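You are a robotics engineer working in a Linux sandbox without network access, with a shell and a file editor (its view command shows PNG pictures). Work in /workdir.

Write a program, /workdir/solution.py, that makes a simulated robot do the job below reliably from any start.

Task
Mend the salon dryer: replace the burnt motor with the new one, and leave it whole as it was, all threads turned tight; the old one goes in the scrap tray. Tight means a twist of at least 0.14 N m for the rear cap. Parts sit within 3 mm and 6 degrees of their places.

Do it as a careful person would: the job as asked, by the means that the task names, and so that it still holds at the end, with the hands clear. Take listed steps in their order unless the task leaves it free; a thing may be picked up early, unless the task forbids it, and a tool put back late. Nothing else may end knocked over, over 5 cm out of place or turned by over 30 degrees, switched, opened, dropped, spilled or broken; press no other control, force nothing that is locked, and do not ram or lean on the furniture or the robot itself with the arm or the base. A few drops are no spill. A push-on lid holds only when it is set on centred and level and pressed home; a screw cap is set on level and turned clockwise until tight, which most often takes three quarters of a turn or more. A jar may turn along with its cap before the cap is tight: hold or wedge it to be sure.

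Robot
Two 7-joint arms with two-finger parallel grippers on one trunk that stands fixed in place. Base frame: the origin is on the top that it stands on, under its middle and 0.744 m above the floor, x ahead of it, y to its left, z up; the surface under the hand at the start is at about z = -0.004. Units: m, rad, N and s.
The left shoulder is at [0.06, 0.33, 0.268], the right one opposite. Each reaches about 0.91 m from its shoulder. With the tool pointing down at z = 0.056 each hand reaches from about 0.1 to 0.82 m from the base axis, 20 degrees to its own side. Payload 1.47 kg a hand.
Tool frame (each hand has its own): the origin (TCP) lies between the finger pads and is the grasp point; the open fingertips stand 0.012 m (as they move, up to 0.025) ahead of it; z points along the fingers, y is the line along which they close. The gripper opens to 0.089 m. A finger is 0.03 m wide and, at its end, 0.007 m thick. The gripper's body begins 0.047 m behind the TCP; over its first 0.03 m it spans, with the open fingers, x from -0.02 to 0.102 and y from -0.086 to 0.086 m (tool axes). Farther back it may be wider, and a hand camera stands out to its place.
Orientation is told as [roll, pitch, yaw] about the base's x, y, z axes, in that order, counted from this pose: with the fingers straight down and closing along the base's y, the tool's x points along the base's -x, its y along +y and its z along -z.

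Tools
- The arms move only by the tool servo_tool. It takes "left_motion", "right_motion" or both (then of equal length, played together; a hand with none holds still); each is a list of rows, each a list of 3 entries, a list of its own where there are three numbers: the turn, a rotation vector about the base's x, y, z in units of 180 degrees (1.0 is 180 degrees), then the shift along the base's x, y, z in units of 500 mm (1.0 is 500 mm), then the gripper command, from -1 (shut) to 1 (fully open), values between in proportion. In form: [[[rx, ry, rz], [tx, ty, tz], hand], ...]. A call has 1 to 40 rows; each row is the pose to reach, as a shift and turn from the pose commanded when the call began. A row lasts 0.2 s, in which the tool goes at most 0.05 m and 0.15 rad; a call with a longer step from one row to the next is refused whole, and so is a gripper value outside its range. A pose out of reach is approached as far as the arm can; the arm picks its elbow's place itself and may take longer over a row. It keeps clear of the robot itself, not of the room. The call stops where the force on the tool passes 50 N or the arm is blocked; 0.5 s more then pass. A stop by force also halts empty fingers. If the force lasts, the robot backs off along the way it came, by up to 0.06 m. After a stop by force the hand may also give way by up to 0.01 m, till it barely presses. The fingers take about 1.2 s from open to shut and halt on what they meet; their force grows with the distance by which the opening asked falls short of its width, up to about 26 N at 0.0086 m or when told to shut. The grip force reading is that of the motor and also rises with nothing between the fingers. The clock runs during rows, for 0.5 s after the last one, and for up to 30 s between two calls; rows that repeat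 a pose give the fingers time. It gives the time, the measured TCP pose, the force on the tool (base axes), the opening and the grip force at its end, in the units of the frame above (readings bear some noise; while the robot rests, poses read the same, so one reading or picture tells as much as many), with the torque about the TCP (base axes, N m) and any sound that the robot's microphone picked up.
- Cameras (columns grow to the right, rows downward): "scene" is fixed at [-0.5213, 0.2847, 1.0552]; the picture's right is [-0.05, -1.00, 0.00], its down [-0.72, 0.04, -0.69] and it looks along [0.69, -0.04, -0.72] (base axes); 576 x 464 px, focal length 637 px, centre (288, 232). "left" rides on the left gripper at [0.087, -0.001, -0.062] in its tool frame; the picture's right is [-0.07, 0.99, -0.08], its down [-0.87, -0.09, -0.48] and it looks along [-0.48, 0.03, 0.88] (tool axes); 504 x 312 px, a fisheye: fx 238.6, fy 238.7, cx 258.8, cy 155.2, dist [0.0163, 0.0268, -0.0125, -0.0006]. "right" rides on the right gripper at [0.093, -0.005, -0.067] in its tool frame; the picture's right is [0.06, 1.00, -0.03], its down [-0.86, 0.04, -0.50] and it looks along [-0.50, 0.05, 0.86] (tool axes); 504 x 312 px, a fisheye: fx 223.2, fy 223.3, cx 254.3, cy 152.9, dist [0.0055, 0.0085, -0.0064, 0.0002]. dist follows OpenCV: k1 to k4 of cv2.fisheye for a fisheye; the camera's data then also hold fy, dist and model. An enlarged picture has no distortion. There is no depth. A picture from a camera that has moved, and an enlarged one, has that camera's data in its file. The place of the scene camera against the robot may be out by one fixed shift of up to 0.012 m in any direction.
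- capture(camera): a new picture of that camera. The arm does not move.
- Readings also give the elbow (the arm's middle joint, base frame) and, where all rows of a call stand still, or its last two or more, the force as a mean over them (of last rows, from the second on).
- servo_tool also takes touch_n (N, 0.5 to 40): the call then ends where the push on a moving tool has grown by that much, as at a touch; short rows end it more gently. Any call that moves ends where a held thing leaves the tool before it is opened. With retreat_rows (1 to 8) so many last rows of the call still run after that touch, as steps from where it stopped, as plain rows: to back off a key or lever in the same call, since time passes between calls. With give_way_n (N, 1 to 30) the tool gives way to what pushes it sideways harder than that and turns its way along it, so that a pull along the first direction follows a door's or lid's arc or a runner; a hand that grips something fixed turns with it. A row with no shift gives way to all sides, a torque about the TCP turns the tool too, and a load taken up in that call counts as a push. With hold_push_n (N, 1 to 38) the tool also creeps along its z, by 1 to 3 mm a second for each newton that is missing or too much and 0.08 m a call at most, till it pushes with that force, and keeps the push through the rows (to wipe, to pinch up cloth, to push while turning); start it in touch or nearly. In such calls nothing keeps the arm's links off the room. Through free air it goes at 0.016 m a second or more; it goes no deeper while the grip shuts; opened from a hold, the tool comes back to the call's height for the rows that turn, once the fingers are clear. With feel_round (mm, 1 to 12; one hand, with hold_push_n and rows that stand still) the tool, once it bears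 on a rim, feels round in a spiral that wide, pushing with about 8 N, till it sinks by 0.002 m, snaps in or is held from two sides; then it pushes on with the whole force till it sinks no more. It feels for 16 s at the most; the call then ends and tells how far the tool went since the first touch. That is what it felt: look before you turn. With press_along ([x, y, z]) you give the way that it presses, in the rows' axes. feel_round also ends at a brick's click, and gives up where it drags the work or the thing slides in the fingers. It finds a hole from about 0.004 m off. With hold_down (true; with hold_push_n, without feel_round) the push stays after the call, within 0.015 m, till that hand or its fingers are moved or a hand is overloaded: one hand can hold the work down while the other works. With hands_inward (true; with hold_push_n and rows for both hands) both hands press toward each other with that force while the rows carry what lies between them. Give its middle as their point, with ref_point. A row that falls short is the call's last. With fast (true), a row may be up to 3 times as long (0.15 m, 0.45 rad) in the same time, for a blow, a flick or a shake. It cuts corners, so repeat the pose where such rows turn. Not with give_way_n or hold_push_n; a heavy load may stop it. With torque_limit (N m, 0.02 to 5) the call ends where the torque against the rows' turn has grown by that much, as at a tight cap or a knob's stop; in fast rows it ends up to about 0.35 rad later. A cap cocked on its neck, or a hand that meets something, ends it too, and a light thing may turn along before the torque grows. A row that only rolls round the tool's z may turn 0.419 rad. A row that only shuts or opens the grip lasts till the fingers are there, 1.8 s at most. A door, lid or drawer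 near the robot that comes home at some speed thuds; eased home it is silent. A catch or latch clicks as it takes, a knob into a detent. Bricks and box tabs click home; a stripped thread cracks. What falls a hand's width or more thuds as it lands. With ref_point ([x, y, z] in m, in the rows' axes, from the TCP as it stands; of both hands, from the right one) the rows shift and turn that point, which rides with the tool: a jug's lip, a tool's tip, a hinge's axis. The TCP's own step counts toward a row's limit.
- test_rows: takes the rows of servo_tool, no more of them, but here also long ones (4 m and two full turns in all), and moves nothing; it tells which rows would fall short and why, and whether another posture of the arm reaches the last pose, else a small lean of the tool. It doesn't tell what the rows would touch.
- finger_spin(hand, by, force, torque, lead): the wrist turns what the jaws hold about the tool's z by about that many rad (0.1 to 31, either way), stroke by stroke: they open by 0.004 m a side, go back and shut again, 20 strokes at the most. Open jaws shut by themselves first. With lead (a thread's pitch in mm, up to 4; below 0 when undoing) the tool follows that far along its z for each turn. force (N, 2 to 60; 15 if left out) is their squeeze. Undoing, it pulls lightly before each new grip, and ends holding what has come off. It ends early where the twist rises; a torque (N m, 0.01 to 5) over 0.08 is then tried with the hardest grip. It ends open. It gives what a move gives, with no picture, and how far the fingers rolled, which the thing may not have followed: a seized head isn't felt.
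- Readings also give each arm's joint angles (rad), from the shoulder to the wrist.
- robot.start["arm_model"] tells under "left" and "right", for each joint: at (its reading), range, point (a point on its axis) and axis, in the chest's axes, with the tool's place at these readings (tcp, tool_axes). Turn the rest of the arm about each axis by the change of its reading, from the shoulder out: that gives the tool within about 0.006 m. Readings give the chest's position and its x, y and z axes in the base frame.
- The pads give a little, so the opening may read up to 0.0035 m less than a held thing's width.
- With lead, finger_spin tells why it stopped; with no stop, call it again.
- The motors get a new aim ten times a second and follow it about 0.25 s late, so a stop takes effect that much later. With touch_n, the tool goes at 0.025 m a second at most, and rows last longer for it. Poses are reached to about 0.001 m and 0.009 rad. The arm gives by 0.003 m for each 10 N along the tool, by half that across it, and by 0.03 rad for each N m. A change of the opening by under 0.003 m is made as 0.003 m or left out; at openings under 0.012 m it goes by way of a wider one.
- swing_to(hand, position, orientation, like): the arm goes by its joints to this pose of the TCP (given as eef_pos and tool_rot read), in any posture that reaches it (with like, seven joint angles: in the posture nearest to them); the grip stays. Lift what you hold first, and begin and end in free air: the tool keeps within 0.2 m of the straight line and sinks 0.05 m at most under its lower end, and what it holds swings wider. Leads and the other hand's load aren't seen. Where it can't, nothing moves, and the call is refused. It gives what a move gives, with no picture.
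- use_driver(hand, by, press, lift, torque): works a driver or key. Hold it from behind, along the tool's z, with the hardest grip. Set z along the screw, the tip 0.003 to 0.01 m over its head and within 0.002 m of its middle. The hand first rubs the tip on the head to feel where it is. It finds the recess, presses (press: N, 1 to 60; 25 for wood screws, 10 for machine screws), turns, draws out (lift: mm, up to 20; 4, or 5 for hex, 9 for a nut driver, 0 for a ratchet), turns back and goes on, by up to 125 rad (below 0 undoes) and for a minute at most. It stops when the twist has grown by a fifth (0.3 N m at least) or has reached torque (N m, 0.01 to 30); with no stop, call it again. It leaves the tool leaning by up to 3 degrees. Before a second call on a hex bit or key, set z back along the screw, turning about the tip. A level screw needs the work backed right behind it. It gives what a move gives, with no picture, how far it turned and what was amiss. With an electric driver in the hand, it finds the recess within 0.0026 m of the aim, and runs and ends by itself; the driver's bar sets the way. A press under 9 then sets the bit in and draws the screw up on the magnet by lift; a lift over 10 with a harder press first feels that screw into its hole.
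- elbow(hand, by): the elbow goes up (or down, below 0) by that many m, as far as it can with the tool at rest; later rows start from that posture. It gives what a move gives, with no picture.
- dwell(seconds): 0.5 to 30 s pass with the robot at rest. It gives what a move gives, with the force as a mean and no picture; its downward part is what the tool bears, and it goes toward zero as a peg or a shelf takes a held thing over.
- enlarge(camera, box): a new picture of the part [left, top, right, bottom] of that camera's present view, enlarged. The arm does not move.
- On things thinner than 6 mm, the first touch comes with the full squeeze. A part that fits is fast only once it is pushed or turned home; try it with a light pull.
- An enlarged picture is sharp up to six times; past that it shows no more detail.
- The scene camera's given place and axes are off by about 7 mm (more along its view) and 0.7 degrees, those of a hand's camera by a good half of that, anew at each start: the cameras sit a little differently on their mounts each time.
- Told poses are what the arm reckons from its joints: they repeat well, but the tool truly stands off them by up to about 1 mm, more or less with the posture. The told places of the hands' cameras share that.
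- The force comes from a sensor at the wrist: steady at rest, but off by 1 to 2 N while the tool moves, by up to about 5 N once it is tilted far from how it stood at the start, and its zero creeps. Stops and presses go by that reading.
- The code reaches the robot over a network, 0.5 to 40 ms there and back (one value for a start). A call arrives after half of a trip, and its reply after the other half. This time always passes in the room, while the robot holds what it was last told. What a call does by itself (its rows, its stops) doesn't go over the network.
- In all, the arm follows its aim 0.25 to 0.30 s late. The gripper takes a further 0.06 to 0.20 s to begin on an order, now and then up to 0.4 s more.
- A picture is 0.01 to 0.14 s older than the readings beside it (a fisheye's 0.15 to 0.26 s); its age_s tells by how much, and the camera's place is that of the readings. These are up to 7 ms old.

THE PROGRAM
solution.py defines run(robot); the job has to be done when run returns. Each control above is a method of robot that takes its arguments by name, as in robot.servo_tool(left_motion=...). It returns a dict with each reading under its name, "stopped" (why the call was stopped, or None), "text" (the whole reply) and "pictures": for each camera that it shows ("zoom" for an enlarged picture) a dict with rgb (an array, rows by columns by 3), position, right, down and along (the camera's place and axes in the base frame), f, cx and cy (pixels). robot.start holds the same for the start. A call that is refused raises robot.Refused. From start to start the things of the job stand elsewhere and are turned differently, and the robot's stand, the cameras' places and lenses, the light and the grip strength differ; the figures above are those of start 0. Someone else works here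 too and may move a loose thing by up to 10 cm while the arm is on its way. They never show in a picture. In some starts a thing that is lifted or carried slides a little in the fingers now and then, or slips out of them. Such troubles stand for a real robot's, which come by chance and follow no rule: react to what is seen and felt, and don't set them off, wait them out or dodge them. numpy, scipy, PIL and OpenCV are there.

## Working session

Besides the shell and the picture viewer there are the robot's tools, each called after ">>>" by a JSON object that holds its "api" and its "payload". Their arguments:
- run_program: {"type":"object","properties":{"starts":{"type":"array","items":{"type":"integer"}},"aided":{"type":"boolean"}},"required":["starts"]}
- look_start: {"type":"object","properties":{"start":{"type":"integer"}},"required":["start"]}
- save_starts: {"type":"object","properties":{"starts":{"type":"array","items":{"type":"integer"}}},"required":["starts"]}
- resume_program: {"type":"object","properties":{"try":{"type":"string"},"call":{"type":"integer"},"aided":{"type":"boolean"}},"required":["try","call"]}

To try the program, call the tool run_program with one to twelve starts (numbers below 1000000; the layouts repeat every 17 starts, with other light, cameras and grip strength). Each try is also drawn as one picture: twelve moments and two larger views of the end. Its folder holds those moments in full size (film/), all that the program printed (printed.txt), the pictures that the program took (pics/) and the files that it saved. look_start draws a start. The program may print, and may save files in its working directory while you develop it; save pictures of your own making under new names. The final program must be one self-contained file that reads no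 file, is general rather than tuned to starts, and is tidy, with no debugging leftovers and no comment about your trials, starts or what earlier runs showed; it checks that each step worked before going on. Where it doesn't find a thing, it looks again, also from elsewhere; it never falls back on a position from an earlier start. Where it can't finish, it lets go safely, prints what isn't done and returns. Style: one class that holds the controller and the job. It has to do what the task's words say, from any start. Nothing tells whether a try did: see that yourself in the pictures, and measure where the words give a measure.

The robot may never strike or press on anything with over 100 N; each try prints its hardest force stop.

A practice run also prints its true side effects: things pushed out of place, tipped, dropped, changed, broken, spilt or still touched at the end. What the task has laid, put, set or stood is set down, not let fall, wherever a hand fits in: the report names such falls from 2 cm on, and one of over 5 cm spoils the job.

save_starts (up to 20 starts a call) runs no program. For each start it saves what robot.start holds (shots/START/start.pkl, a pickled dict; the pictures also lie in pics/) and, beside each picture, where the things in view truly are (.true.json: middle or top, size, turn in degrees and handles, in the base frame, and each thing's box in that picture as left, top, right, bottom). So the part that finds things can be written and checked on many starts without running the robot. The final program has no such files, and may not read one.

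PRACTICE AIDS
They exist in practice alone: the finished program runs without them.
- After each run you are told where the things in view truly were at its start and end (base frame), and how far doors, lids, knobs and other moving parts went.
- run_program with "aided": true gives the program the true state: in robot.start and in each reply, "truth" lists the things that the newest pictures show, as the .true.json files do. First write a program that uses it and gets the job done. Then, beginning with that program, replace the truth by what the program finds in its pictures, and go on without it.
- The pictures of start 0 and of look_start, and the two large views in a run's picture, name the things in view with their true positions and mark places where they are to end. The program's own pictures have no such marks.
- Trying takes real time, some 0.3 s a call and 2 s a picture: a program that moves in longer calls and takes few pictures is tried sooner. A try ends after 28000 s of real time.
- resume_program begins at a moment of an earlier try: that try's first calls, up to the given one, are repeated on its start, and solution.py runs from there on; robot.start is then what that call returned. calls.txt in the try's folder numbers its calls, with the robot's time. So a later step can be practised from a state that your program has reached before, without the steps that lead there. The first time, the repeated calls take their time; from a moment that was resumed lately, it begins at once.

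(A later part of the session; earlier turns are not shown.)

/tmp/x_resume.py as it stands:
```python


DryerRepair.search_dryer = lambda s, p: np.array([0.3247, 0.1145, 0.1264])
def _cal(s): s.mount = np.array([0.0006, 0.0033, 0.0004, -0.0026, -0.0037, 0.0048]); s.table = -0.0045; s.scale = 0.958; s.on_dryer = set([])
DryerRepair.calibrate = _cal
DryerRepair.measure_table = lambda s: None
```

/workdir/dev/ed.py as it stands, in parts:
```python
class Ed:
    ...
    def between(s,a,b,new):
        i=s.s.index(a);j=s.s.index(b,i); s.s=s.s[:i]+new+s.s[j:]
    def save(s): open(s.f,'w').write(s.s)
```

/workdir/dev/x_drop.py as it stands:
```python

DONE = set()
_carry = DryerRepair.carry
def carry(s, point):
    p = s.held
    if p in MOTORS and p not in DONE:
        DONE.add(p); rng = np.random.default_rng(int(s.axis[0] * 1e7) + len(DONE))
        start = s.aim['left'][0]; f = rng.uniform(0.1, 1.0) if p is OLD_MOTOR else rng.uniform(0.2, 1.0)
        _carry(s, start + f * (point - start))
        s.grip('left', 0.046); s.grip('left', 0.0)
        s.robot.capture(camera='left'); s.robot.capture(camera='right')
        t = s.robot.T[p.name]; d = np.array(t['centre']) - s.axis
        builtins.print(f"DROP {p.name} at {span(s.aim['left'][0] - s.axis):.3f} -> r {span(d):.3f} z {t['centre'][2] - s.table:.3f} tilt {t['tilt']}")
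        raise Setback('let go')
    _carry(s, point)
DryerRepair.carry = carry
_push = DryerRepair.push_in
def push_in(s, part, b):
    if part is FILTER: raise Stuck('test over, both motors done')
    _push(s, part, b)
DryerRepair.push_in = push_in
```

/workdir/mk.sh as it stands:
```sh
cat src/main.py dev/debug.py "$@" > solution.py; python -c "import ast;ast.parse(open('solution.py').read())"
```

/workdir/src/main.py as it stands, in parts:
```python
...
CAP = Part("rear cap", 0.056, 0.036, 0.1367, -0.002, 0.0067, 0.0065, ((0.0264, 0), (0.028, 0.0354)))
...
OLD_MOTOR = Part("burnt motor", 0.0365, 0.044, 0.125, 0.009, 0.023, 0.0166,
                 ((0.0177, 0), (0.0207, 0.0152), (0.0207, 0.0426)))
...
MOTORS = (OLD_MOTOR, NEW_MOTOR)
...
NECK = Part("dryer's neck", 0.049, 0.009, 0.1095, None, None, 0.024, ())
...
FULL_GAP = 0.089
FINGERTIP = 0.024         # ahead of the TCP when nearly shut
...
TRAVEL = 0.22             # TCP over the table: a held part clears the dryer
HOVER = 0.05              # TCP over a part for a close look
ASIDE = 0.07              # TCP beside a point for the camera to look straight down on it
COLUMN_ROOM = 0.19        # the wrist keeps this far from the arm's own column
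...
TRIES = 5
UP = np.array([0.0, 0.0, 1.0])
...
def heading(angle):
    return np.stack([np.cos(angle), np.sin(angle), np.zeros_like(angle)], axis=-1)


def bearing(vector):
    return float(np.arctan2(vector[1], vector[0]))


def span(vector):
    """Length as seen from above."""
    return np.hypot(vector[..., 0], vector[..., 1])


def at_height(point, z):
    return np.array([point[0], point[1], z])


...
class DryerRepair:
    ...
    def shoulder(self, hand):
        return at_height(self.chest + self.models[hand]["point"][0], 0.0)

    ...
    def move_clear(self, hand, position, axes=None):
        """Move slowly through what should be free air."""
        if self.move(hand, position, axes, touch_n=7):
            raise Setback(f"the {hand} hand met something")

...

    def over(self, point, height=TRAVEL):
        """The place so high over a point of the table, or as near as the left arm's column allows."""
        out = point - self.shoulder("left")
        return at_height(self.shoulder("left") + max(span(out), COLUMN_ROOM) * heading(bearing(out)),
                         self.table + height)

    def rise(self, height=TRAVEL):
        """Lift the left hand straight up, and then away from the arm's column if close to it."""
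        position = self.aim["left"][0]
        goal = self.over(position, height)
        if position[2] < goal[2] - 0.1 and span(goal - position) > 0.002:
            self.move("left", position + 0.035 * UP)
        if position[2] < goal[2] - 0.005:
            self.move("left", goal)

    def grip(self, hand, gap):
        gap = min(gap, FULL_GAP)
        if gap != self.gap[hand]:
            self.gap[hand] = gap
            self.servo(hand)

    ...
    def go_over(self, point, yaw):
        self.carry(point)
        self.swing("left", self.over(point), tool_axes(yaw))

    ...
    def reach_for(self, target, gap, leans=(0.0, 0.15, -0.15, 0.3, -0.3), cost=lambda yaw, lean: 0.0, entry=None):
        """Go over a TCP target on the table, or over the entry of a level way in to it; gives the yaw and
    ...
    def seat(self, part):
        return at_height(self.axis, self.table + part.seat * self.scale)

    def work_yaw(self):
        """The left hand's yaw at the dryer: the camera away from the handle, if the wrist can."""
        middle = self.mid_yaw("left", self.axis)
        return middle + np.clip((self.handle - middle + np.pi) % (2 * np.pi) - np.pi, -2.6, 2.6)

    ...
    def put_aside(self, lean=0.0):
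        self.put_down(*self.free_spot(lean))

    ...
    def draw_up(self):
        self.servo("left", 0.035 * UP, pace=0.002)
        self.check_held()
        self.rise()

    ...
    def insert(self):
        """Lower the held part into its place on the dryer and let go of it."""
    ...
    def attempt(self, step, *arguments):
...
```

View /workdir/view/a.png

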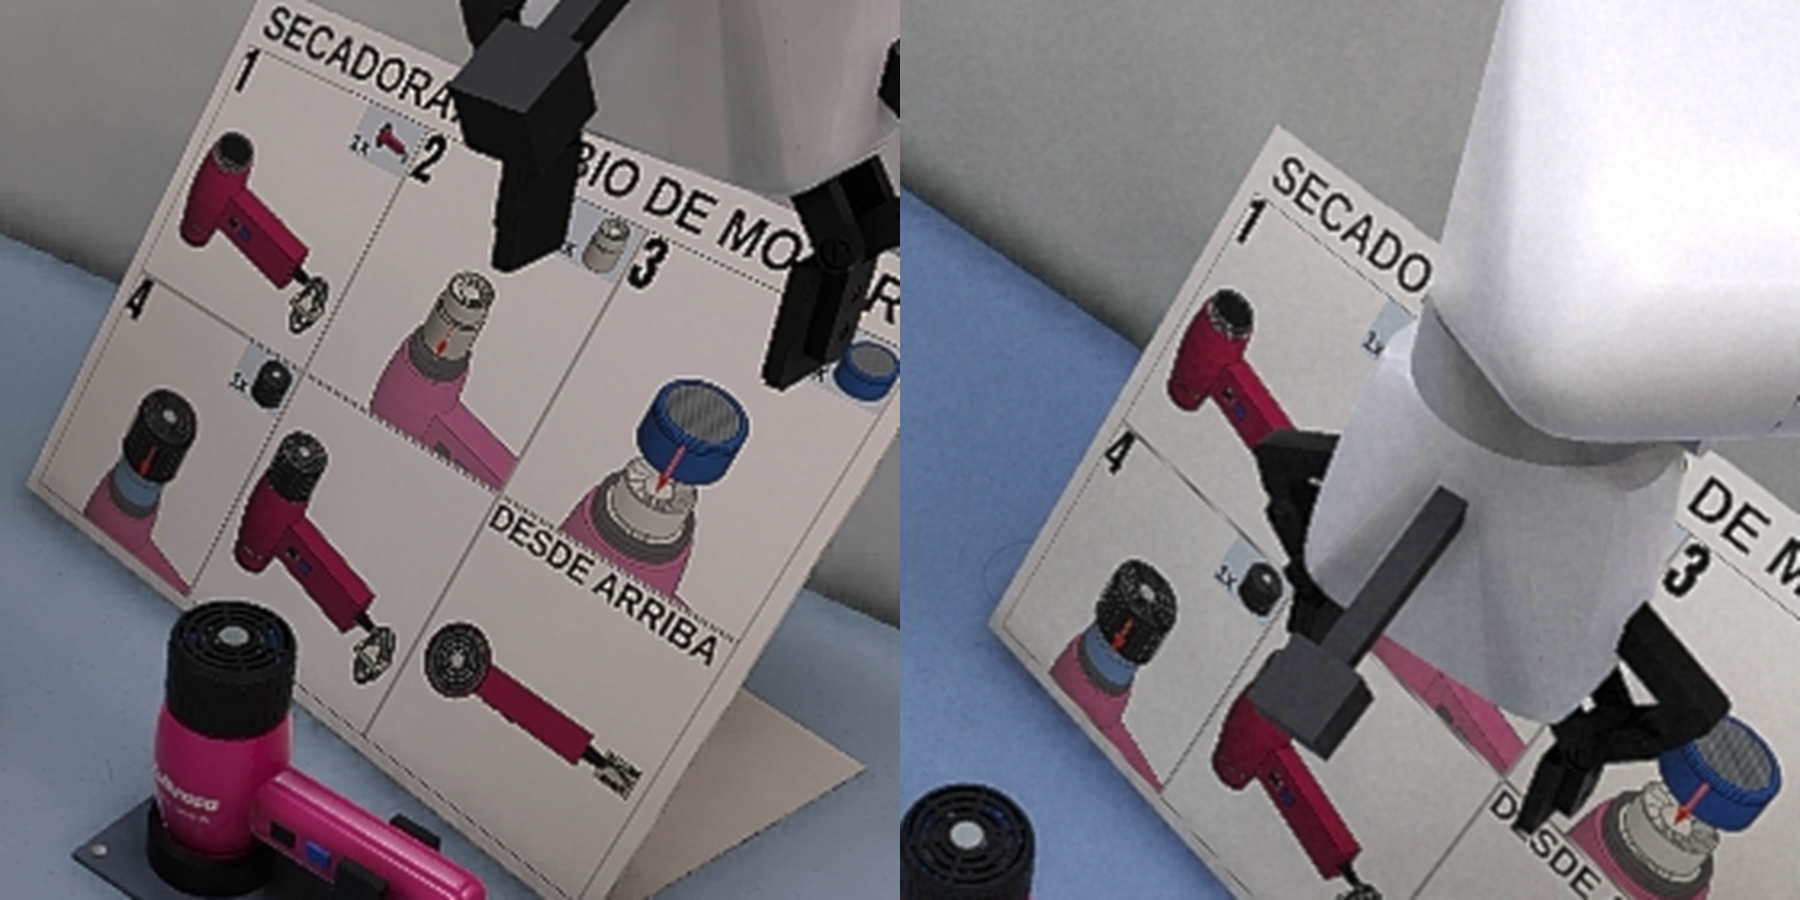

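```bash
cd /workdir && grep -v -E "^(REACH|SIGHT|   )" runs/048_start158/log.txt | grep -A26 "let go" | cut -c1-230 | head -60; cat dev/x_topple2.py
```

```text
Setback: let go
  142 264.3 l grip<recover<<module> p[282.  150.7 215.7] r[0.002, -0.002, -2.246] F[0.7, 0.3, -0.7] Tz0.0 g0.016
  143 266.8 r park_right<recover<<module> p[239.8  72.4 444.8] r[0.448, 0.003, -0.506] F[0.0, 0.0, -0.3] Tz-0.02 g0.0
  144 268.7 r swing<park_right<recover p[ 196.7 -158.   550.4] r[0.005, 0.002, 0.203] F[-0.3, -0.2, -0.3] Tz-0.01 g0.0
  145 269.9 l rise<go_to_lookout<hold_dryer p[281.5 150.5 326.4] r[0.005, -0.001, -2.246] F[0.3, 0.6, -0.2] Tz0.01 g0.016
  146 272.4 l swing<try_swing<go_to_lookout p[365.7 425.  420.1] r[0.003, 0.3, -2.836] F[0.7, 0.2, -0.6] Tz-0.02 g0.016
  147 274.5 r swing<hold_dryer<take_off p[239.5  72.  393.8] r[0.447, 0.004, -0.512] F[-0.1, 0.2, -0.7] Tz-0.01 g0.0
  148 286.3 r move_clear<hold_dryer<take_off p[239.4  72.1 114. ] r[0.449, 0.002, -0.512] F[0.2, 0.3, 0.1] Tz0.0 g0.0
  149 289.3 r lower<hold_dryer<take_off p[239.2  72.2  95.9] r[0.449, 0.002, -0.512] F[0.2, 0.2, 0.1] Tz0.0 g0.0 TOUCH
  150 291.8 r hold_dryer<take_off<scrap_old_motor p[239.5  72.9  95.9] r[0.456, 0.0, -0.511] F[-1.4, -2.8, 9.7] Tz-0.04 g0.0
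  151 294.3 l swing<go_over<top_on_dryer p[291.7 139.5 215.7] r[0.0, -0.002, -2.251] F[1.0, 0.5, -0.5] Tz0.0 g0.016
  152 295.7 l move_clear<top_on_dryer<take_off p[292.2 139.8 196.7] r[0.0, -0.002, -2.251] F[0.6, 0.0, -0.5] Tz0.0 g0.016
  153 296.9 l grip<feel_top<top_on_dryer p[292.1 139.7 196.6] r[0.0, -0.002, -2.251] F[0.6, 0.2, -0.7] Tz0.0 g0.0
  154 300.9 l lower<feel_top<top_on_dryer p[292.4 139.4 168.2] r[0.0, -0.002, -2.251] F[0.3, 0.4, 0.1] Tz-0.01 g0.0 TOUCH
  155 301.7 l top_on_dryer<take_off<scrap_old_motor p[292.1 139.6 180.2] r[0.002, -0.002, -2.251] F[0.4, 0.5, -0.3] Tz0.0 g0.0
FELT burnt motor [0.2919 0.1395 0.1442] [0.2919 0.1395 0.1234] TRUE [0.297, 0.135, 0.12] top 0.153 tilt 50 yaw -137.0
  156 303.5 l grip<open_round<grasp p[292.1 139.5 180.3] r[0.002, -0.002, -2.251] F[0.2, 0.9, -0.3] Tz0.0 g0.0536
  157 305.1 l move_clear<grasp<take_off p[292.3 139.5 153.5] r[0.005, 0.0, -2.251] F[2.8, -0.1, 1.7] Tz-0.01 g0.054
  158 307.3 l grip<squeeze<grasp p[296.6 136.7 162.1] r[0.019, 0.003, -2.257] F[5.2, -0.9, 14.8] Tz-0.25 g0.0285
Setback: the fingers did not close on the burnt motor
  159 309.9 l grip<recover<<module> p[299.2 134.3 166.6] r[0.026, 0.007, -2.258] F[0.4, 0.5, -0.1] Tz0.0 g0.0441
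  160 310.9 l rise<carry<carry p[291.6 139.9 202.2] r[-0.001, 0.0, -2.25] F[0.3, 0.3, -0.4] Tz-0.01 g0.0441
Setback: the left hand fell short
  161 312.1 l grip<recover<<module> p[291.6 139.9 202.2] r[-0.001, 0.0, -2.25] F[0.3, 0.2, -0.8] Tz0.0 g0.06
  162 312.9 l rise<recover<<module> p[291.8 139.5 215.9] r[-0.001, 0.0, -2.25] F[0.3, 0.4, -0.6] Tz0.0 g0.06
  163 315.4 r park_right<recover<<module> p[239.6  72.3 444.4] r[0.449, 0.003, -0.51] F[-0.1, 0.5, -0.2] Tz-0.02 g0.0
  164 317.4 r swing<park_right<recover p[ 196.7 -157.9  550. ] r[0.0, -0.002, 0.199] F[0.0, 0.1, -0.4] Tz-0.01 g0.0

def topple(self, roll):
    part = self.held
    spot, _ = self.free_spot()
    for r in (roll, -roll, 1.6, -1.6, 2.2, -2.2):
        yaw = self.mid_yaw("left", spot) + r
        ax = tool_axes(yaw, -1.42)
        if span(spot - 0.15 * ax[:, 2] - self.axis) < 0.22: continue
        self.go_over(spot, yaw)
        if self.in_reach("left", [(spot + 0.12 * UP, ax), (spot + 0.045 * UP, ax)]): break
    self.move("left", spot + 0.12 * UP, ax)
    self.lower("left", spot[2] + 0.04, 3)
    self.open_round(part); self.on_dryer.discard(part); self.places[part] = spot + 0.04 * UP
    self.rise()
    raise Setback('toppled on purpose')
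DONE = set()
def _after(s, r, p):
    if p in MOTORS and p not in DONE:
        DONE.add(p); s.park_right(); topple(s, np.random.default_rng(int(s.axis[0] * 1e6) + len(DONE)).uniform(-2.8, 2.8))
_wrap('take_off', lambda s, r, p: r and _after(s, r, p))
_wrap('pick_up', _after)
```

```bash
cd /workdir && cat > /tmp/e.py <<'E'
import sys; sys.path.insert(0,'dev'); from ed import Ed
e=Ed()
e.rep('''HOVER = 0.05 ''','''LOW_TRAVEL = 0.188        # ... and a held motor just clears the open dryer
HOVER = 0.05 ''')
e.between('''    def over(self, point, height=TRAVEL):''','''        """Lift the left hand straight up''','''    def over(self, point, height=None):
        """The place over a point of the table, or as near as the left arm's column allows."""
        if height is None:
            height = LOW_TRAVEL if self.held in MOTORS and self.on_dryer <= set(MOTORS) else TRAVEL
        out = point - self.shoulder("left")
        return at_height(self.shoulder("left") + max(span(out), COLUMN_ROOM) * heading(bearing(out)),
                         self.table + height)

    def rise(self, height=None):
''')
e.save()
E
python /tmp/e.py; cp src/main.py src/v10.py
python - <<'E'
s=open('/workdir/dev/x_drop.py').read()
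s=s.replace("f = rng.uniform(0.1, 1.0) if p is OLD_MOTOR else rng.uniform(0.2, 1.0)","f = max(0, rng.uniform(-0.15, 1.0))")
open('/workdir/dev/x_drop.py','w').write(s)
E
sh mk.sh dev/x_drop.py
```

```text
(no output)
```

>>> {"api": "run_program", "payload": {"starts": [156,157,158,161,163,165,167,170,172,171,166,169], "aided": true}}

```text
start 156: the program ran to its end; ended at 476 s after 261 calls; force stops 0; side effects: none; picture: runs/056_start156/film.png
truly, at the start (base frame, m): new motor middle [0.226, 0.195, 0.014], turned 29.0 degrees; lint filter middle [0.356, 0.145, 0.109], turned -128.0 degrees; rear cap middle [0.356, 0.145, 0.108], turned -10.0 degrees; scrap top [0.274, 0.311, -0.003], turned -120.0 degrees; leaflet middle [0.514, -0.002, 0.131], turned -139.0 degrees; salon dryer middle [0.309, 0.085, 0.048], turned -128.0 degrees; scrap tray middle [0.274, 0.311, 0.005], turned -120.0 degrees
truly, at the end (base frame, m): new motor middle [0.356, 0.144, 0.092], turned -91.0 degrees; lint filter middle [0.536, 0.256, 0.003], turned 171.0 degrees; rear cap middle [0.435, 0.252, 0.01], turned -11.0 degrees; burnt motor middle [0.279, 0.313, 0.018], turned -69.0 degrees; scrap top [0.274, 0.311, -0.003], turned -120.0 degrees; salon dryer middle [0.308, 0.085, 0.048], turned -129.0 degrees; leaflet middle [0.514, -0.002, 0.131], turned -139.0 degrees; scrap tray middle [0.274, 0.311, 0.005], turned -120.0 degrees
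DROP burnt motor at 0.000 -> r 0.004 z 0.120 tilt 12
Setback: let go
DROP new motor at 0.095 -> r 0.113 z 0.020 tilt 0
Setback: let go
Stopped: test over, both motors done. Not done: fit the lint filter; screw the rear cap tight; look over the work.

start 157: the program ran to its end; ended at 946 s after 607 calls; force stops 0; side effects: none; picture: runs/056_start157/film.png
truly, at the start (base frame, m): new motor middle [0.186, 0.085, 0.014], turned 172.0 degrees; lint filter middle [0.347, 0.214, 0.111], turned -90.0 degrees; rear cap middle [0.347, 0.214, 0.11], turned 43.0 degrees; scrap top [0.241, 0.384, -0.005], turned -119.0 degrees; salon dryer middle [0.347, 0.135, 0.048], turned -90.0 degrees; leaflet middle [0.601, 0.088, 0.13], turned -94.0 degrees; scrap tray middle [0.241, 0.384, 0.003], turned -119.0 degrees
truly, at the end (base frame, m): new motor middle [0.348, 0.214, 0.094], turned -135.0 degrees; lint filter middle [0.488, 0.387, 0.002], turned -172.0 degrees; rear cap middle [0.4, 0.34, 0.009], turned 33.0 degrees; burnt motor middle [0.243, 0.383, 0.017], turned 161.0 degrees; scrap top [0.241, 0.384, -0.005], turned -119.0 degrees; salon dryer middle [0.347, 0.136, 0.048], turned -90.0 degrees; leaflet middle [0.601, 0.088, 0.13], turned -94.0 degrees; scrap tray middle [0.241, 0.384, 0.003], turned -119.0 degrees
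DROP burnt motor at 0.010 -> r 0.007 z 0.123 tilt 52
Setback: let go
Setback: stopped in row 10 (left hand): the held thing left the tool; the commanded pose is now the measured one
Setback: stopped in row 8 (left hand): the held thing left the tool; the commanded pose is now the measured one
Setback: the burnt motor is not seen in the scrap tray
DROP new motor at 0.016 -> r 0.017 z 0.131 tilt 0
Setback: let go
Setback: the left hand met something
Setback: the left hand met something
Stopped: test over, both motors done. Not done: fit the lint filter; screw the rear cap tight; look over the work.

start 158: the program ran to its end; ended at 865 s after 887 calls; force stops 0; side effects: hd burnt was dropped, not set down; picture: runs/056_start158/film.png
truly, at the start (base frame, m): new motor middle [0.076, 0.135, 0.017], turned -68.0 degrees; lint filter middle [0.292, 0.141, 0.117], turned -130.0 degrees; rear cap middle [0.292, 0.141, 0.116], turned -12.0 degrees; scrap top [0.272, 0.315, -0.001], turned -123.0 degrees; leaflet middle [0.474, 0.039, 0.133], turned -143.0 degrees; salon dryer middle [0.24, 0.08, 0.053], turned -130.0 degrees; scrap tray middle [0.272, 0.315, 0.008], turned -123.0 degrees
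truly, at the end (base frame, m): new motor middle [0.076, 0.135, 0.017], turned -68.0 degrees; lint filter middle [0.439, 0.321, 0.006], turned -165.0 degrees; rear cap middle [0.399, 0.229, 0.013], turned -22.0 degrees; burnt motor middle [0.157, 0.255, 0.016], turned -134.0 degrees; scrap top [0.272, 0.315, -0.001], turned -123.0 degrees; salon dryer middle [0.24, 0.08, 0.053], turned -131.0 degrees; scrap tray middle [0.272, 0.315, 0.008], turned -123.0 degrees; leaflet middle [0.474, 0.039, 0.133], turned -143.0 degrees
DROP burnt motor at 0.069 -> r 0.178 z 0.020 tilt 90
Setback: let go
Setback: the left hand finds no way down to the table there
Setback: the left hand finds no way down to the table there
Setback: the left hand finds no way down to the table there
Setback: the left hand finds no way down to the table there
Stopped: the left hand finds no way down to the table there. Not done: put the burnt motor in the scrap tray; fit the new motor; fit the lint filter; screw the rear cap tight; look over the work.

start 161: the program ran to its end; ended at 896 s after 710 calls; force stops 0; side effects: none; picture: runs/056_start161/film.png
truly, at the start (base frame, m): new motor middle [0.197, 0.164, 0.017], turned -65.0 degrees; lint filter middle [0.314, 0.082, 0.111], turned -133.0 degrees; rear cap middle [0.314, 0.082, 0.11], turned -133.0 degrees; scrap top [0.389, 0.249, 0.0], turned -116.0 degrees; leaflet middle [0.541, -0.043, 0.133], turned -124.0 degrees; salon dryer middle [0.262, 0.027, 0.051], turned -133.0 degrees; scrap tray middle [0.389, 0.249, 0.009], turned -116.0 degrees
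truly, at the end (base frame, m): new motor middle [0.314, 0.081, 0.095], turned 92.0 degrees; lint filter middle [0.3, 0.365, 0.006], turned -169.0 degrees; rear cap middle [0.527, 0.244, 0.013], turned -131.0 degrees; burnt motor middle [0.394, 0.243, 0.022], turned -91.0 degrees; scrap top [0.389, 0.249, 0.0], turned -116.0 degrees; salon dryer middle [0.261, 0.027, 0.051], turned -134.0 degrees; leaflet middle [0.541, -0.043, 0.133], turned -124.0 degrees; scrap tray middle [0.389, 0.249, 0.009], turned -116.0 degrees
DROP burnt motor at 0.021 -> r 0.103 z 0.021 tilt 180
Setback: let go
DROP new motor at 0.040 -> r 0.192 z 0.021 tilt 0
Setback: let go
Stopped: test over, both motors done. Not done: fit the lint filter; screw the rear cap tight; look over the work.

start 163: the program ran to its end; ended at 538 s after 304 calls; force stops 0; side effects: none; picture: runs/056_start163/film.png
truly, at the start (base frame, m): new motor middle [0.218, 0.034, 0.013], turned 138.0 degrees; lint filter middle [0.336, 0.213, 0.111], turned -86.0 degrees; rear cap middle [0.336, 0.213, 0.11], turned 54.0 degrees; scrap top [0.266, 0.431, -0.005], turned -87.0 degrees; salon dryer middle [0.342, 0.134, 0.048], turned -86.0 degrees; leaflet middle [0.557, 0.277, 0.134], turned -97.0 degrees; scrap tray middle [0.266, 0.431, 0.004], turned -87.0 degrees
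truly, at the end (base frame, m): new motor middle [0.337, 0.212, 0.094], turned -71.0 degrees; lint filter middle [0.351, 0.602, 0.002], turned -114.0 degrees; rear cap middle [0.396, 0.509, 0.009], turned 74.0 degrees; burnt motor middle [0.27, 0.428, 0.017], turned -115.0 degrees; scrap top [0.266, 0.431, -0.005], turned -87.0 degrees; salon dryer middle [0.341, 0.134, 0.048], turned -86.0 degrees; leaflet middle [0.557, 0.277, 0.134], turned -97.0 degrees; scrap tray middle [0.266, 0.431, 0.004], turned -87.0 degrees
DROP burnt motor at 0.000 -> r 0.000 z 0.124 tilt 0
Setback: let go
DROP new motor at 0.267 -> r 0.264 z 0.022 tilt 0
Setback: let go
Stopped: test over, both motors done. Not done: fit the lint filter; screw the rear cap tight; look over the work.

start 165: the program ran to its end; ended at 506 s after 290 calls; force stops 0; side effects: none; picture: runs/056_start165/film.png
truly, at the start (base frame, m): new motor middle [0.277, 0.29, 0.017], turned -131.0 degrees; lint filter middle [0.363, 0.139, 0.111], turned -130.0 degrees; rear cap middle [0.363, 0.139, 0.109], turned -130.0 degrees; scrap top [0.475, 0.294, 0.0], turned -129.0 degrees; salon dryer middle [0.315, 0.081, 0.05], turned -130.0 degrees; leaflet middle [0.553, -0.046, 0.137], turned -131.0 degrees; scrap tray middle [0.475, 0.294, 0.008], turned -129.0 degrees
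truly, at the end (base frame, m): new motor middle [0.364, 0.139, 0.094], turned -50.0 degrees; lint filter middle [0.416, 0.433, 0.006], turned -171.0 degrees; rear cap middle [0.346, 0.356, 0.013], turned -124.0 degrees; burnt motor middle [0.476, 0.294, 0.021], turned -178.0 degrees; scrap top [0.475, 0.294, 0.0], turned -129.0 degrees; salon dryer middle [0.315, 0.081, 0.05], turned -130.0 degrees; leaflet middle [0.553, -0.046, 0.137], turned -131.0 degrees; scrap tray middle [0.475, 0.294, 0.008], turned -129.0 degrees
DROP burnt motor at 0.086 -> r 0.082 z 0.020 tilt 0
Setback: let go
DROP new motor at 0.174 -> r 0.174 z 0.020 tilt 0
Setback: let go
Stopped: test over, both motors done. Not done: fit the lint filter; screw the rear cap tight; look over the work.

start 167: the program ran to its end; ended at 625 s after 366 calls; force stops 0; side effects: none; picture: runs/056_start167/film.png
truly, at the start (base frame, m): new motor middle [0.353, -0.027, 0.018], turned 27.0 degrees; lint filter middle [0.248, 0.055, 0.113], turned -135.0 degrees; rear cap middle [0.248, 0.055, 0.112], turned 21.0 degrees; scrap top [0.314, 0.257, 0.001], turned -168.0 degrees; leaflet middle [0.457, -0.119, 0.121], turned -133.0 degrees; scrap tray middle [0.314, 0.257, 0.01], turned -168.0 degrees; salon dryer middle [0.194, 0.001, 0.052], turned -135.0 degrees
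truly, at the end (base frame, m): new motor middle [0.248, 0.055, 0.096], turned 24.0 degrees; lint filter middle [0.44, 0.175, 0.007], turned -171.0 degrees; rear cap middle [0.376, 0.096, 0.014], turned 8.0 degrees; burnt motor middle [0.317, 0.255, 0.022], turned 110.0 degrees; scrap top [0.314, 0.257, 0.001], turned -168.0 degrees; salon dryer middle [0.194, 0.001, 0.052], turned -135.0 degrees; leaflet middle [0.457, -0.119, 0.121], turned -133.0 degrees; scrap tray middle [0.314, 0.257, 0.01], turned -168.0 degrees
DROP burnt motor at 0.019 -> r 0.019 z 0.127 tilt 0
Setback: let go
Setback: no bare spot was found beside the scrap tray
DROP new motor at 0.052 -> r 0.134 z 0.021 tilt 0
Setback: let go
Stopped: test over, both motors done. Not done: fit the lint filter; screw the rear cap tight; look over the work.

start 170: the program ran to its end; ended at 900 s after 720 calls; force stops 0; side effects: none; picture: runs/056_start170/film.png
truly, at the start (base frame, m): new motor middle [0.321, 0.059, 0.018], turned -73.0 degrees; lint filter middle [0.247, 0.111, 0.117], turned -133.0 degrees; rear cap middle [0.247, 0.111, 0.116], turned -46.0 degrees; scrap top [0.234, 0.308, 0.0], turned -78.0 degrees; leaflet middle [0.495, 0.006, 0.139], turned -134.0 degrees; salon dryer middle [0.192, 0.053, 0.054], turned -133.0 degrees; scrap tray middle [0.234, 0.308, 0.009], turned -78.0 degrees
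truly, at the end (base frame, m): new motor middle [0.247, 0.11, 0.1], turned -18.0 degrees; lint filter middle [0.392, 0.292, 0.006], turned -153.0 degrees; rear cap middle [0.351, 0.199, 0.014], turned -41.0 degrees; burnt motor middle [0.249, 0.327, 0.022], turned -158.0 degrees; scrap top [0.234, 0.328, 0.0], turned -89.0 degrees; salon dryer middle [0.191, 0.053, 0.054], turned -133.0 degrees; leaflet middle [0.495, 0.006, 0.139], turned -134.0 degrees; scrap tray middle [0.234, 0.328, 0.009], turned -89.0 degrees
DROP burnt motor at 0.040 -> r 0.118 z 0.022 tilt 180
Setback: let go
Setback: stopped in row 4 (left hand): the held thing left the tool; the commanded pose is now the measured one
DROP new motor at 0.088 -> r 0.089 z 0.022 tilt 0
Setback: let go
Stopped: test over, both motors done. Not done: fit the lint filter; screw the rear cap tight; look over the work.

start 172: the program ran to its end; ended at 860 s after 695 calls; force stops 0; side effects: none; picture: runs/056_start172/film.png
truly, at the start (base frame, m): new motor middle [0.233, 0.208, 0.02], turned -109.0 degrees; lint filter middle [0.322, 0.18, 0.12], turned -94.0 degrees; rear cap middle [0.322, 0.18, 0.118], turned -94.0 degrees; scrap top [0.24, 0.345, 0.001], turned -43.0 degrees; leaflet middle [0.56, 0.102, 0.133], turned -102.0 degrees; salon dryer middle [0.317, 0.099, 0.055], turned -94.0 degrees; scrap tray middle [0.24, 0.345, 0.011], turned -43.0 degrees
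truly, at the end (base frame, m): new motor middle [0.323, 0.179, 0.102], turned 161.0 degrees; lint filter middle [0.383, 0.392, 0.008], turned 148.0 degrees; rear cap middle [0.41, 0.296, 0.016], turned -67.0 degrees; burnt motor middle [0.245, 0.34, 0.024], turned -17.0 degrees; scrap top [0.24, 0.345, 0.001], turned -43.0 degrees; salon dryer middle [0.318, 0.099, 0.055], turned -94.0 degrees; leaflet middle [0.56, 0.102, 0.133], turned -102.0 degrees; scrap tray middle [0.24, 0.345, 0.011], turned -43.0 degrees
DROP burnt motor at 0.030 -> r 0.030 z 0.155 tilt 0
Setback: let go
DROP new motor at 0.089 -> r 0.078 z 0.022 tilt 0
Setback: let go
Stopped: test over, both motors done. Not done: fit the lint filter; screw the rear cap tight; look over the work.

start 171: the program ran to its end; ended at 583 s after 301 calls; force stops 0; side effects: none; picture: runs/056_start171/film.png
truly, at the start (base frame, m): new motor middle [0.107, 0.205, 0.018], turned 12.0 degrees; lint filter middle [0.313, 0.25, 0.113], turned -86.0 degrees; rear cap middle [0.313, 0.25, 0.112], turned 6.0 degrees; scrap top [0.192, 0.321, 0.001], turned -82.0 degrees; leaflet middle [0.551, 0.165, 0.13], turned -97.0 degrees; salon dryer middle [0.318, 0.174, 0.052], turned -86.0 degrees; scrap tray middle [0.192, 0.321, 0.008], turned -82.0 degrees
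truly, at the end (base frame, m): new motor middle [0.318, 0.254, 0.116], turned 112.0 degrees; lint filter middle [0.302, 0.424, 0.007], turned -168.0 degrees; rear cap middle [0.391, 0.373, 0.014], turned 10.0 degrees; burnt motor middle [0.2, 0.319, 0.022], turned -139.0 degrees; scrap top [0.192, 0.321, 0.001], turned -82.0 degrees; salon dryer middle [0.318, 0.175, 0.052], turned -86.0 degrees; leaflet middle [0.551, 0.165, 0.13], turned -97.0 degrees; scrap tray middle [0.192, 0.321, 0.008], turned -82.0 degrees
DROP burnt motor at 0.051 -> r 0.070 z 0.021 tilt 0
Setback: let go
DROP new motor at 0.008 -> r 0.007 z 0.120 tilt 55
Setback: let go
Setback: stopped in row 10 (left hand): the held thing left the tool; the commanded pose is now the measured one
Setback: the fingers did not close on the new motor
Setback: the fingers did not close on the new motor
Setback: stopped in row 11 (left hand): the held thing left the tool; the commanded pose is now the measured one
Stopped: stopped in row 11 (left hand): the held thing left the tool; the commanded pose is now the measured one. Not done: fit the new motor; fit the lint filter; screw the rear cap tight; look over the work.

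start 166: the program ran to its end; ended at 461 s after 222 calls; force stops 0; side effects: none; picture: runs/056_start166/film.png
truly, at the start (base frame, m): new motor middle [0.015, 0.188, 0.014], turned 25.0 degrees; lint filter middle [0.324, 0.128, 0.108], turned -136.0 degrees; rear cap middle [0.324, 0.128, 0.108], turned 32.0 degrees; scrap top [0.378, 0.291, -0.003], turned -133.0 degrees; leaflet middle [0.465, 0.025, 0.123], turned -140.0 degrees; salon dryer middle [0.27, 0.075, 0.048], turned -136.0 degrees; scrap tray middle [0.378, 0.291, 0.006], turned -133.0 degrees
truly, at the end (base frame, m): new motor middle [0.015, 0.188, 0.014], turned 25.0 degrees; lint filter middle [0.29, 0.396, 0.003], turned 174.0 degrees; rear cap middle [0.526, 0.302, 0.01], turned 22.0 degrees; burnt motor middle [0.325, 0.122, 0.111], turned -171.0 degrees; scrap top [0.378, 0.291, -0.003], turned -133.0 degrees; salon dryer middle [0.27, 0.075, 0.048], turned -135.0 degrees; leaflet middle [0.465, 0.025, 0.123], turned -140.0 degrees; scrap tray middle [0.378, 0.291, 0.006], turned -133.0 degrees
DROP burnt motor at 0.005 -> r 0.005 z 0.117 tilt 66
Setback: let go
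Setback: stopped in row 12 (left hand): the held thing left the tool; the commanded pose is now the measured one
Setback: the fingers did not close on the burnt motor
Setback: the fingers did not close on the burnt motor
Setback: stopped in row 14 (left hand): the held thing left the tool; the commanded pose is now the measured one
Stopped: stopped in row 14 (left hand): the held thing left the tool; the commanded pose is now the measured one. Not done: put the burnt motor in the scrap tray; fit the new motor; fit the lint filter; screw the rear cap tight; look over the work.

start 169: the program ran to its end; ended at 503 s after 274 calls; force stops 0; side effects: none; picture: runs/056_start169/film.png
truly, at the start (base frame, m): new motor middle [0.012, 0.199, 0.021], turned -126.0 degrees; lint filter middle [0.234, 0.199, 0.119], turned -88.0 degrees; rear cap middle [0.234, 0.199, 0.119], turned 88.0 degrees; scrap top [0.275, 0.366, 0.002], turned -84.0 degrees; leaflet middle [0.533, 0.109, 0.126], turned -91.0 degrees; salon dryer middle [0.237, 0.12, 0.056], turned -88.0 degrees; scrap tray middle [0.275, 0.366, 0.011], turned -84.0 degrees
truly, at the end (base frame, m): new motor middle [0.235, 0.199, 0.102], turned 71.0 degrees; lint filter middle [0.383, 0.478, 0.009], turned -119.0 degrees; rear cap middle [0.416, 0.381, 0.017], turned 101.0 degrees; burnt motor middle [0.277, 0.367, 0.025], turned -166.0 degrees; scrap top [0.275, 0.366, 0.002], turned -84.0 degrees; salon dryer middle [0.237, 0.119, 0.056], turned -88.0 degrees; scrap tray middle [0.275, 0.366, 0.011], turned -84.0 degrees; leaflet middle [0.533, 0.109, 0.126], turned -91.0 degrees
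DROP burnt motor at 0.000 -> r 0.001 z 0.125 tilt 1
Setback: let go
DROP new motor at 0.224 -> r 0.205 z 0.022 tilt 0
Setback: let go
Stopped: test over, both motors done. Not done: fit the lint filter; screw the rear cap tight; look over the work.
```

```bash
cd /workdir && for s in 171 166 157; do echo == $s; sed -n '/let go/,$p' runs/056_start$s/log.txt | grep -E "let go|FELT|squeeze<grasp|draw_up|Setback|recover<<module> .*g0.016" | cut -c1-215 | sed 's/ r\[[^]]*\]//' | tail -n 22; done; cat dev/mkresume.py
```

```text
== 171
  215 382.4 l grip<squeeze<grasp p[107.  203.2  52.5] F[-0.3, -0.7, 0.8] Tz0.02 g0.0351
Setback: let go
  224 392.8 l grip<recover<<module> p[305.7 247.  184.8] F[0.1, -0.6, 0.5] Tz0.01 g0.016
  225 393.6 l rise<recover<<module> p[306.1 246.3 217.1] F[0.1, -0.6, 0.3] Tz0.0 g0.016
FELT new motor [0.3135 0.2505 0.1399] [0.3135 0.2505 0.1184] TRUE [0.319, 0.255, 0.116] top 0.151 tilt 57 yaw 89.0
  239 430.9 l grip<squeeze<grasp p[318.7 249.8 157.1] F[5.7, 0.9, 11.9] Tz0.04 g0.0332
  240 433.1 l draw_up<take_off<remove p[313.3 250.6 165.4] F[-0.1, -0.5, 0.1] Tz0.01 g0.0 stopped in row 10 (left hand): the held thing left the tool; the commanded pose is now the measured one
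Setback: stopped in row 10 (left hand): the held thing left the tool; the commanded pose is now the measured one
  241 434.2 l grip<recover<<module> p[313.4 250.5 165.4] F[0.1, -0.2, 0.2] Tz0.01 g0.016
  242 435.2 l rise<recover<<module> p[313.3 251.2 217. ] F[0.2, 0.0, 0.2] Tz0.01 g0.016
FELT new motor [0.3135 0.2505 0.1358] [0.3135 0.2505 0.1184] TRUE [0.32, 0.255, 0.115] top 0.148 tilt 66 yaw 81.0
  258 479.6 l grip<squeeze<grasp p[315.5 250.3 146.8] F[2.9, 0.8, 3.2] Tz0.0 g0.0517
Setback: the fingers did not close on the new motor
FELT new motor [0.3135 0.2505 0.1358] [0.3135 0.2505 0.1184] TRUE [0.32, 0.255, 0.115] top 0.15 tilt 65 yaw 101.0
  276 525.6 l grip<squeeze<grasp p[315.8 250.  147.8] F[4.9, -1.3, 3.5] Tz0.01 g0.0508
Setback: the fingers did not close on the new motor
FELT new motor [0.3135 0.2505 0.1361] [0.3135 0.2505 0.1184] TRUE [0.319, 0.254, 0.115] top 0.149 tilt 68 yaw 111.0
  294 571.5 l grip<squeeze<grasp p[319.2 249.3 154.9] F[5.0, -0.8, 14.4] Tz0.0 g0.0364
  295 574.3 l draw_up<take_off<remove p[313.2 250.5 165.4] F[-0.2, -0.3, -0.1] Tz0.0 g0.0 stopped in row 11 (left hand): the held thing left the tool; the commanded pose is now the measured on
Setback: stopped in row 11 (left hand): the held thing left the tool; the commanded pose is now the measured one
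  296 575.5 l grip<recover<<module> p[313.2 250.5 165.5] F[-0.2, -0.3, -0.1] Tz0.0 g0.016
  297 576.4 l rise<recover<<module> p[312.6 250.8 217.7] F[-0.1, -0.1, 0.1] Tz0.0 g0.016
== 166
Setback: let go
  143 268.2 l grip<recover<<module> p[323.2 132.  182. ] F[-0.2, 0.1, -0.1] Tz-0.02 g0.016
  144 269.0 l rise<recover<<module> p[322.5 132.8 214.1] F[0.3, 0.1, 0.0] Tz-0.01 g0.016
FELT burnt motor [0.3245 0.1272 0.1314] [0.3245 0.1272 0.1149] TRUE [0.325, 0.122, 0.111] top 0.14 tilt 66 yaw -166.0
  160 311.3 l grip<squeeze<grasp p[328.8 123.8 149. ] F[2.8, -2.0, 13.0] Tz-0.04 g0.0383
  161 314.4 l draw_up<take_off<scrap_old_motor p[326.5 125.8 166.1] F[0.0, 0.2, -0.3] Tz-0.02 g0.0 stopped in row 12 (left hand): the held thing left the tool; the commanded pose is now the mea
Setback: stopped in row 12 (left hand): the held thing left the tool; the commanded pose is now the measured one
  162 316.0 l grip<recover<<module> p[326.6 125.7 166.2] F[-0.3, 0.1, -0.3] Tz-0.02 g0.016
  163 316.9 l rise<recover<<module> p[326.6 126.  214.8] F[-0.1, 0.2, -0.4] Tz-0.02 g0.016
FELT burnt motor [0.3245 0.1272 0.1318] [0.3245 0.1272 0.1149] TRUE [0.326, 0.122, 0.111] top 0.14 tilt 66 yaw -158.0
  179 358.8 l grip<squeeze<grasp p[325.8 125.8 142.7] F[1.7, -3.2, 2.8] Tz0.01 g0.0511
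Setback: the fingers did not close on the burnt motor
FELT burnt motor [0.3245 0.1272 0.1327] [0.3245 0.1272 0.1149] TRUE [0.325, 0.123, 0.111] top 0.138 tilt 71 yaw -165.0
  197 403.8 l grip<squeeze<grasp p[326.3 126.  143.5] F[2.4, -1.4, 3.3] Tz-0.02 g0.0504
Setback: the fingers did not close on the burnt motor
FELT burnt motor [0.3245 0.1272 0.1317] [0.3245 0.1272 0.1149] TRUE [0.325, 0.122, 0.111] top 0.142 tilt 68 yaw -176.0
  215 448.4 l grip<squeeze<grasp p[329.2 124.2 150. ] F[4.2, -1.5, 14.5] Tz-0.04 g0.0373
  216 451.7 l draw_up<take_off<scrap_old_motor p[324.5 127.1 167.7] F[0.0, 0.0, -0.2] Tz-0.02 g0.0 stopped in row 14 (left hand): the held thing left the tool; the commanded pose is now the measu
Setback: stopped in row 14 (left hand): the held thing left the tool; the commanded pose is now the measured one
  217 452.9 l grip<recover<<module> p[324.4 127.1 167.6] F[0.1, 0.1, -0.1] Tz-0.02 g0.016
  218 453.8 l rise<recover<<module> p[324.5 127.3 214.2] F[0.2, 0.2, -0.2] Tz-0.02 g0.016
== 157
  178 353.3 l grip<squeeze<grasp p[350.8 212.5 151.4] F[6.3, -2.4, 8.5] Tz0.06 g0.0365
  179 355.7 l draw_up<take_off<scrap_old_motor p[347.1 214.7 160.5] F[0.8, 0.1, 0.7] Tz0.0 g0.0 stopped in row 8 (left hand): the held thing left the tool; the commanded pose is now the meas
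Setback: stopped in row 8 (left hand): the held thing left the tool; the commanded pose is now the measured one
  180 356.9 l grip<recover<<module> p[347.  214.7 160.3] F[0.5, 0.3, 0.1] Tz0.0 g0.0161
  181 357.9 l rise<recover<<module> p[347.  214.7 211.6] F[0.2, 0.4, -0.3] Tz0.0 g0.0161
FELT burnt motor [0.347  0.2146 0.1375] [0.347  0.2146 0.1169] TRUE [0.348, 0.207, 0.113] top 0.148 tilt 66 yaw -140.0
  197 400.4 l grip<squeeze<grasp p[347.7 214.6 146.8] F[2.3, -0.5, 0.9] Tz0.0 g0.0365
  198 404.6 l draw_up<take_off<scrap_old_motor p[347.3 215.  181.7] F[0.3, 0.4, -0.6] Tz0.0 g0.0365
Setback: the burnt motor is not seen in the scrap tray
  448 652.3 l grip<squeeze<grasp p[380.2 468.7  44.4] F[-0.1, 0.3, 0.1] Tz0.01 g0.036
  501 727.9 l grip<squeeze<grasp p[250.4  83.1  44.9] F[0.0, 0.4, 0.6] Tz0.02 g0.0365
Setback: let go
  509 736.6 l grip<recover<<module> p[337.6 201.6 179.2] F[0.0, 0.7, 0.0] Tz0.02 g0.0161
  510 737.4 l rise<recover<<module> p[337.6 202.4 211.7] F[0.5, 0.4, 0.1] Tz0.01 g0.0161
FELT new motor [0.347  0.2146 0.1448] [0.347  0.2146 0.1169] TRUE [0.336, 0.202, 0.123] top 0.145 tilt 0 yaw -169.0
Setback: the left hand met something
FELT new motor [0.347  0.2146 0.1449] [0.347  0.2146 0.1169] TRUE [0.337, 0.201, 0.123] top 0.145 tilt 0 yaw -169.0
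Setback: the left hand met something
FELT new motor [0.347  0.2146 0.1449] [0.347  0.2146 0.1169] TRUE [0.338, 0.2, 0.123] top 0.145 tilt 0 yaw -169.0
  558 860.8 l grip<squeeze<grasp p[346.6 214.2 154. ] F[0.0, 0.1, 0.1] Tz0.01 g0.0365
  559 865.0 l draw_up<take_off<remove p[346.6 214.2 188.7] F[0.2, 0.7, -0.6] Tz0.01 g0.0365
  587 910.6 l grip<squeeze<grasp p[378.6 429.1  44.5] F[0.4, 0.2, 0.5] Tz0.01 g0.0367
# mkresume.py RUN  -> /tmp/x_resume.py : restores the job's knowledge, parts listed in argv[2:] are still on the dryer
import sys,re
L=open(f'/workdir/runs/{sys.argv[1]}/log.txt').read()
m=re.search(r'CALIB \[(.*?)\] \[(.*?)\]',L);t=re.search(r'TABLE (\S+) (\S+)',L)
f=lambda s:[float(x) for x in s.split()]
open('/tmp/x_resume.py','w').write(f'''

DryerRepair.search_dryer = lambda s, p: np.array({f(m[1])})
def _cal(s): s.mount = np.array({f(m[2])}); s.table = {t[1]}; s.scale = {t[2]}; s.on_dryer = set([{",".join(sys.argv[2:])}])
DryerRepair.calibrate = _cal
DryerRepair.measure_table = lambda s: None
''')
```

```bash
cd /workdir && cat > /tmp/e.py <<'E'
import sys; sys.path.insert(0,'dev'); from ed import Ed
e=Ed()
e.rep('from contextlib import suppress\n','from contextlib import suppress\nfrom itertools import cycle\n')
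e.rep('TRIES = 5\n','TRIES = 5                 # at finding a thing or a spot\nATTEMPTS = 8              # at a step of the job\n')
e.rep('''    def attempt(self, step, *arguments):
        for _ in range(TRIES):''','''    def attempt(self, step, *arguments):
        for _ in range(ATTEMPTS):''')
e.rep('''        self.dryer_held = False
        self.held = None   ''','''        self.neck_sides = cycle((0.0, 1.0, -1.0))   # from which a motor fallen onto the dryer is gripped
        self.dryer_held = False
        self.held = None   ''')
e.rep('''            way = self.reach_for(spot + 0.025 * UP, 0.07, (lean,))
''','''            way = self.reach_for(spot + 0.025 * UP, 0.07, (lean,))
            self.rise(TRAVEL)
''')
e.rep('''    def take_off(self, part):
        """Take a part off the dryer into the left hand. Tells whether it was there."""
''','''    def lift_off_neck(self, motor):
        """Set aside a motor that has fallen onto the dryer; a wide, deep grip takes it however it sits."""
        self.go_over(self.axis, self.work_yaw() + next(self.neck_sides))
        self.grip("left", FULL_GAP)
        self.move_clear("left", self.seat(NECK) + (FINGERTIP + 0.002) * UP)
        self.grip("left", 0.0)
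        self.held, self.held_top = motor, -0.008 * UP
        self.draw_up()
        self.put_aside()

    def take_off(self, part):
        """Take a part from its place on the dryer into the left hand. Tells whether it was there."""
''')
e.rep('''            self.on_dryer.discard(part)
            return False
        if part is CAP:''','''            self.on_dryer.discard(part)
            return False
        if part in MOTORS and top[2] > self.seat(part)[2] + 0.012:
            self.lift_off_neck(part)
            return False
        if part is CAP:''')
e.save()
E
python /tmp/e.py; grep -h "^FELT burnt" runs/0{3[0-4],39,47,54,55}_*/log.txt | sed 's/[][]/ /g' | awk '{printf "%.3f\n", $6-$9}' | sort -n | uniq -c | tr '\n' ';'
```

```text
      1 -0.240;      1 -0.088;     46 -0.001;     12 -0.000;     17 0.000;      4 0.001;      1 0.021;
```

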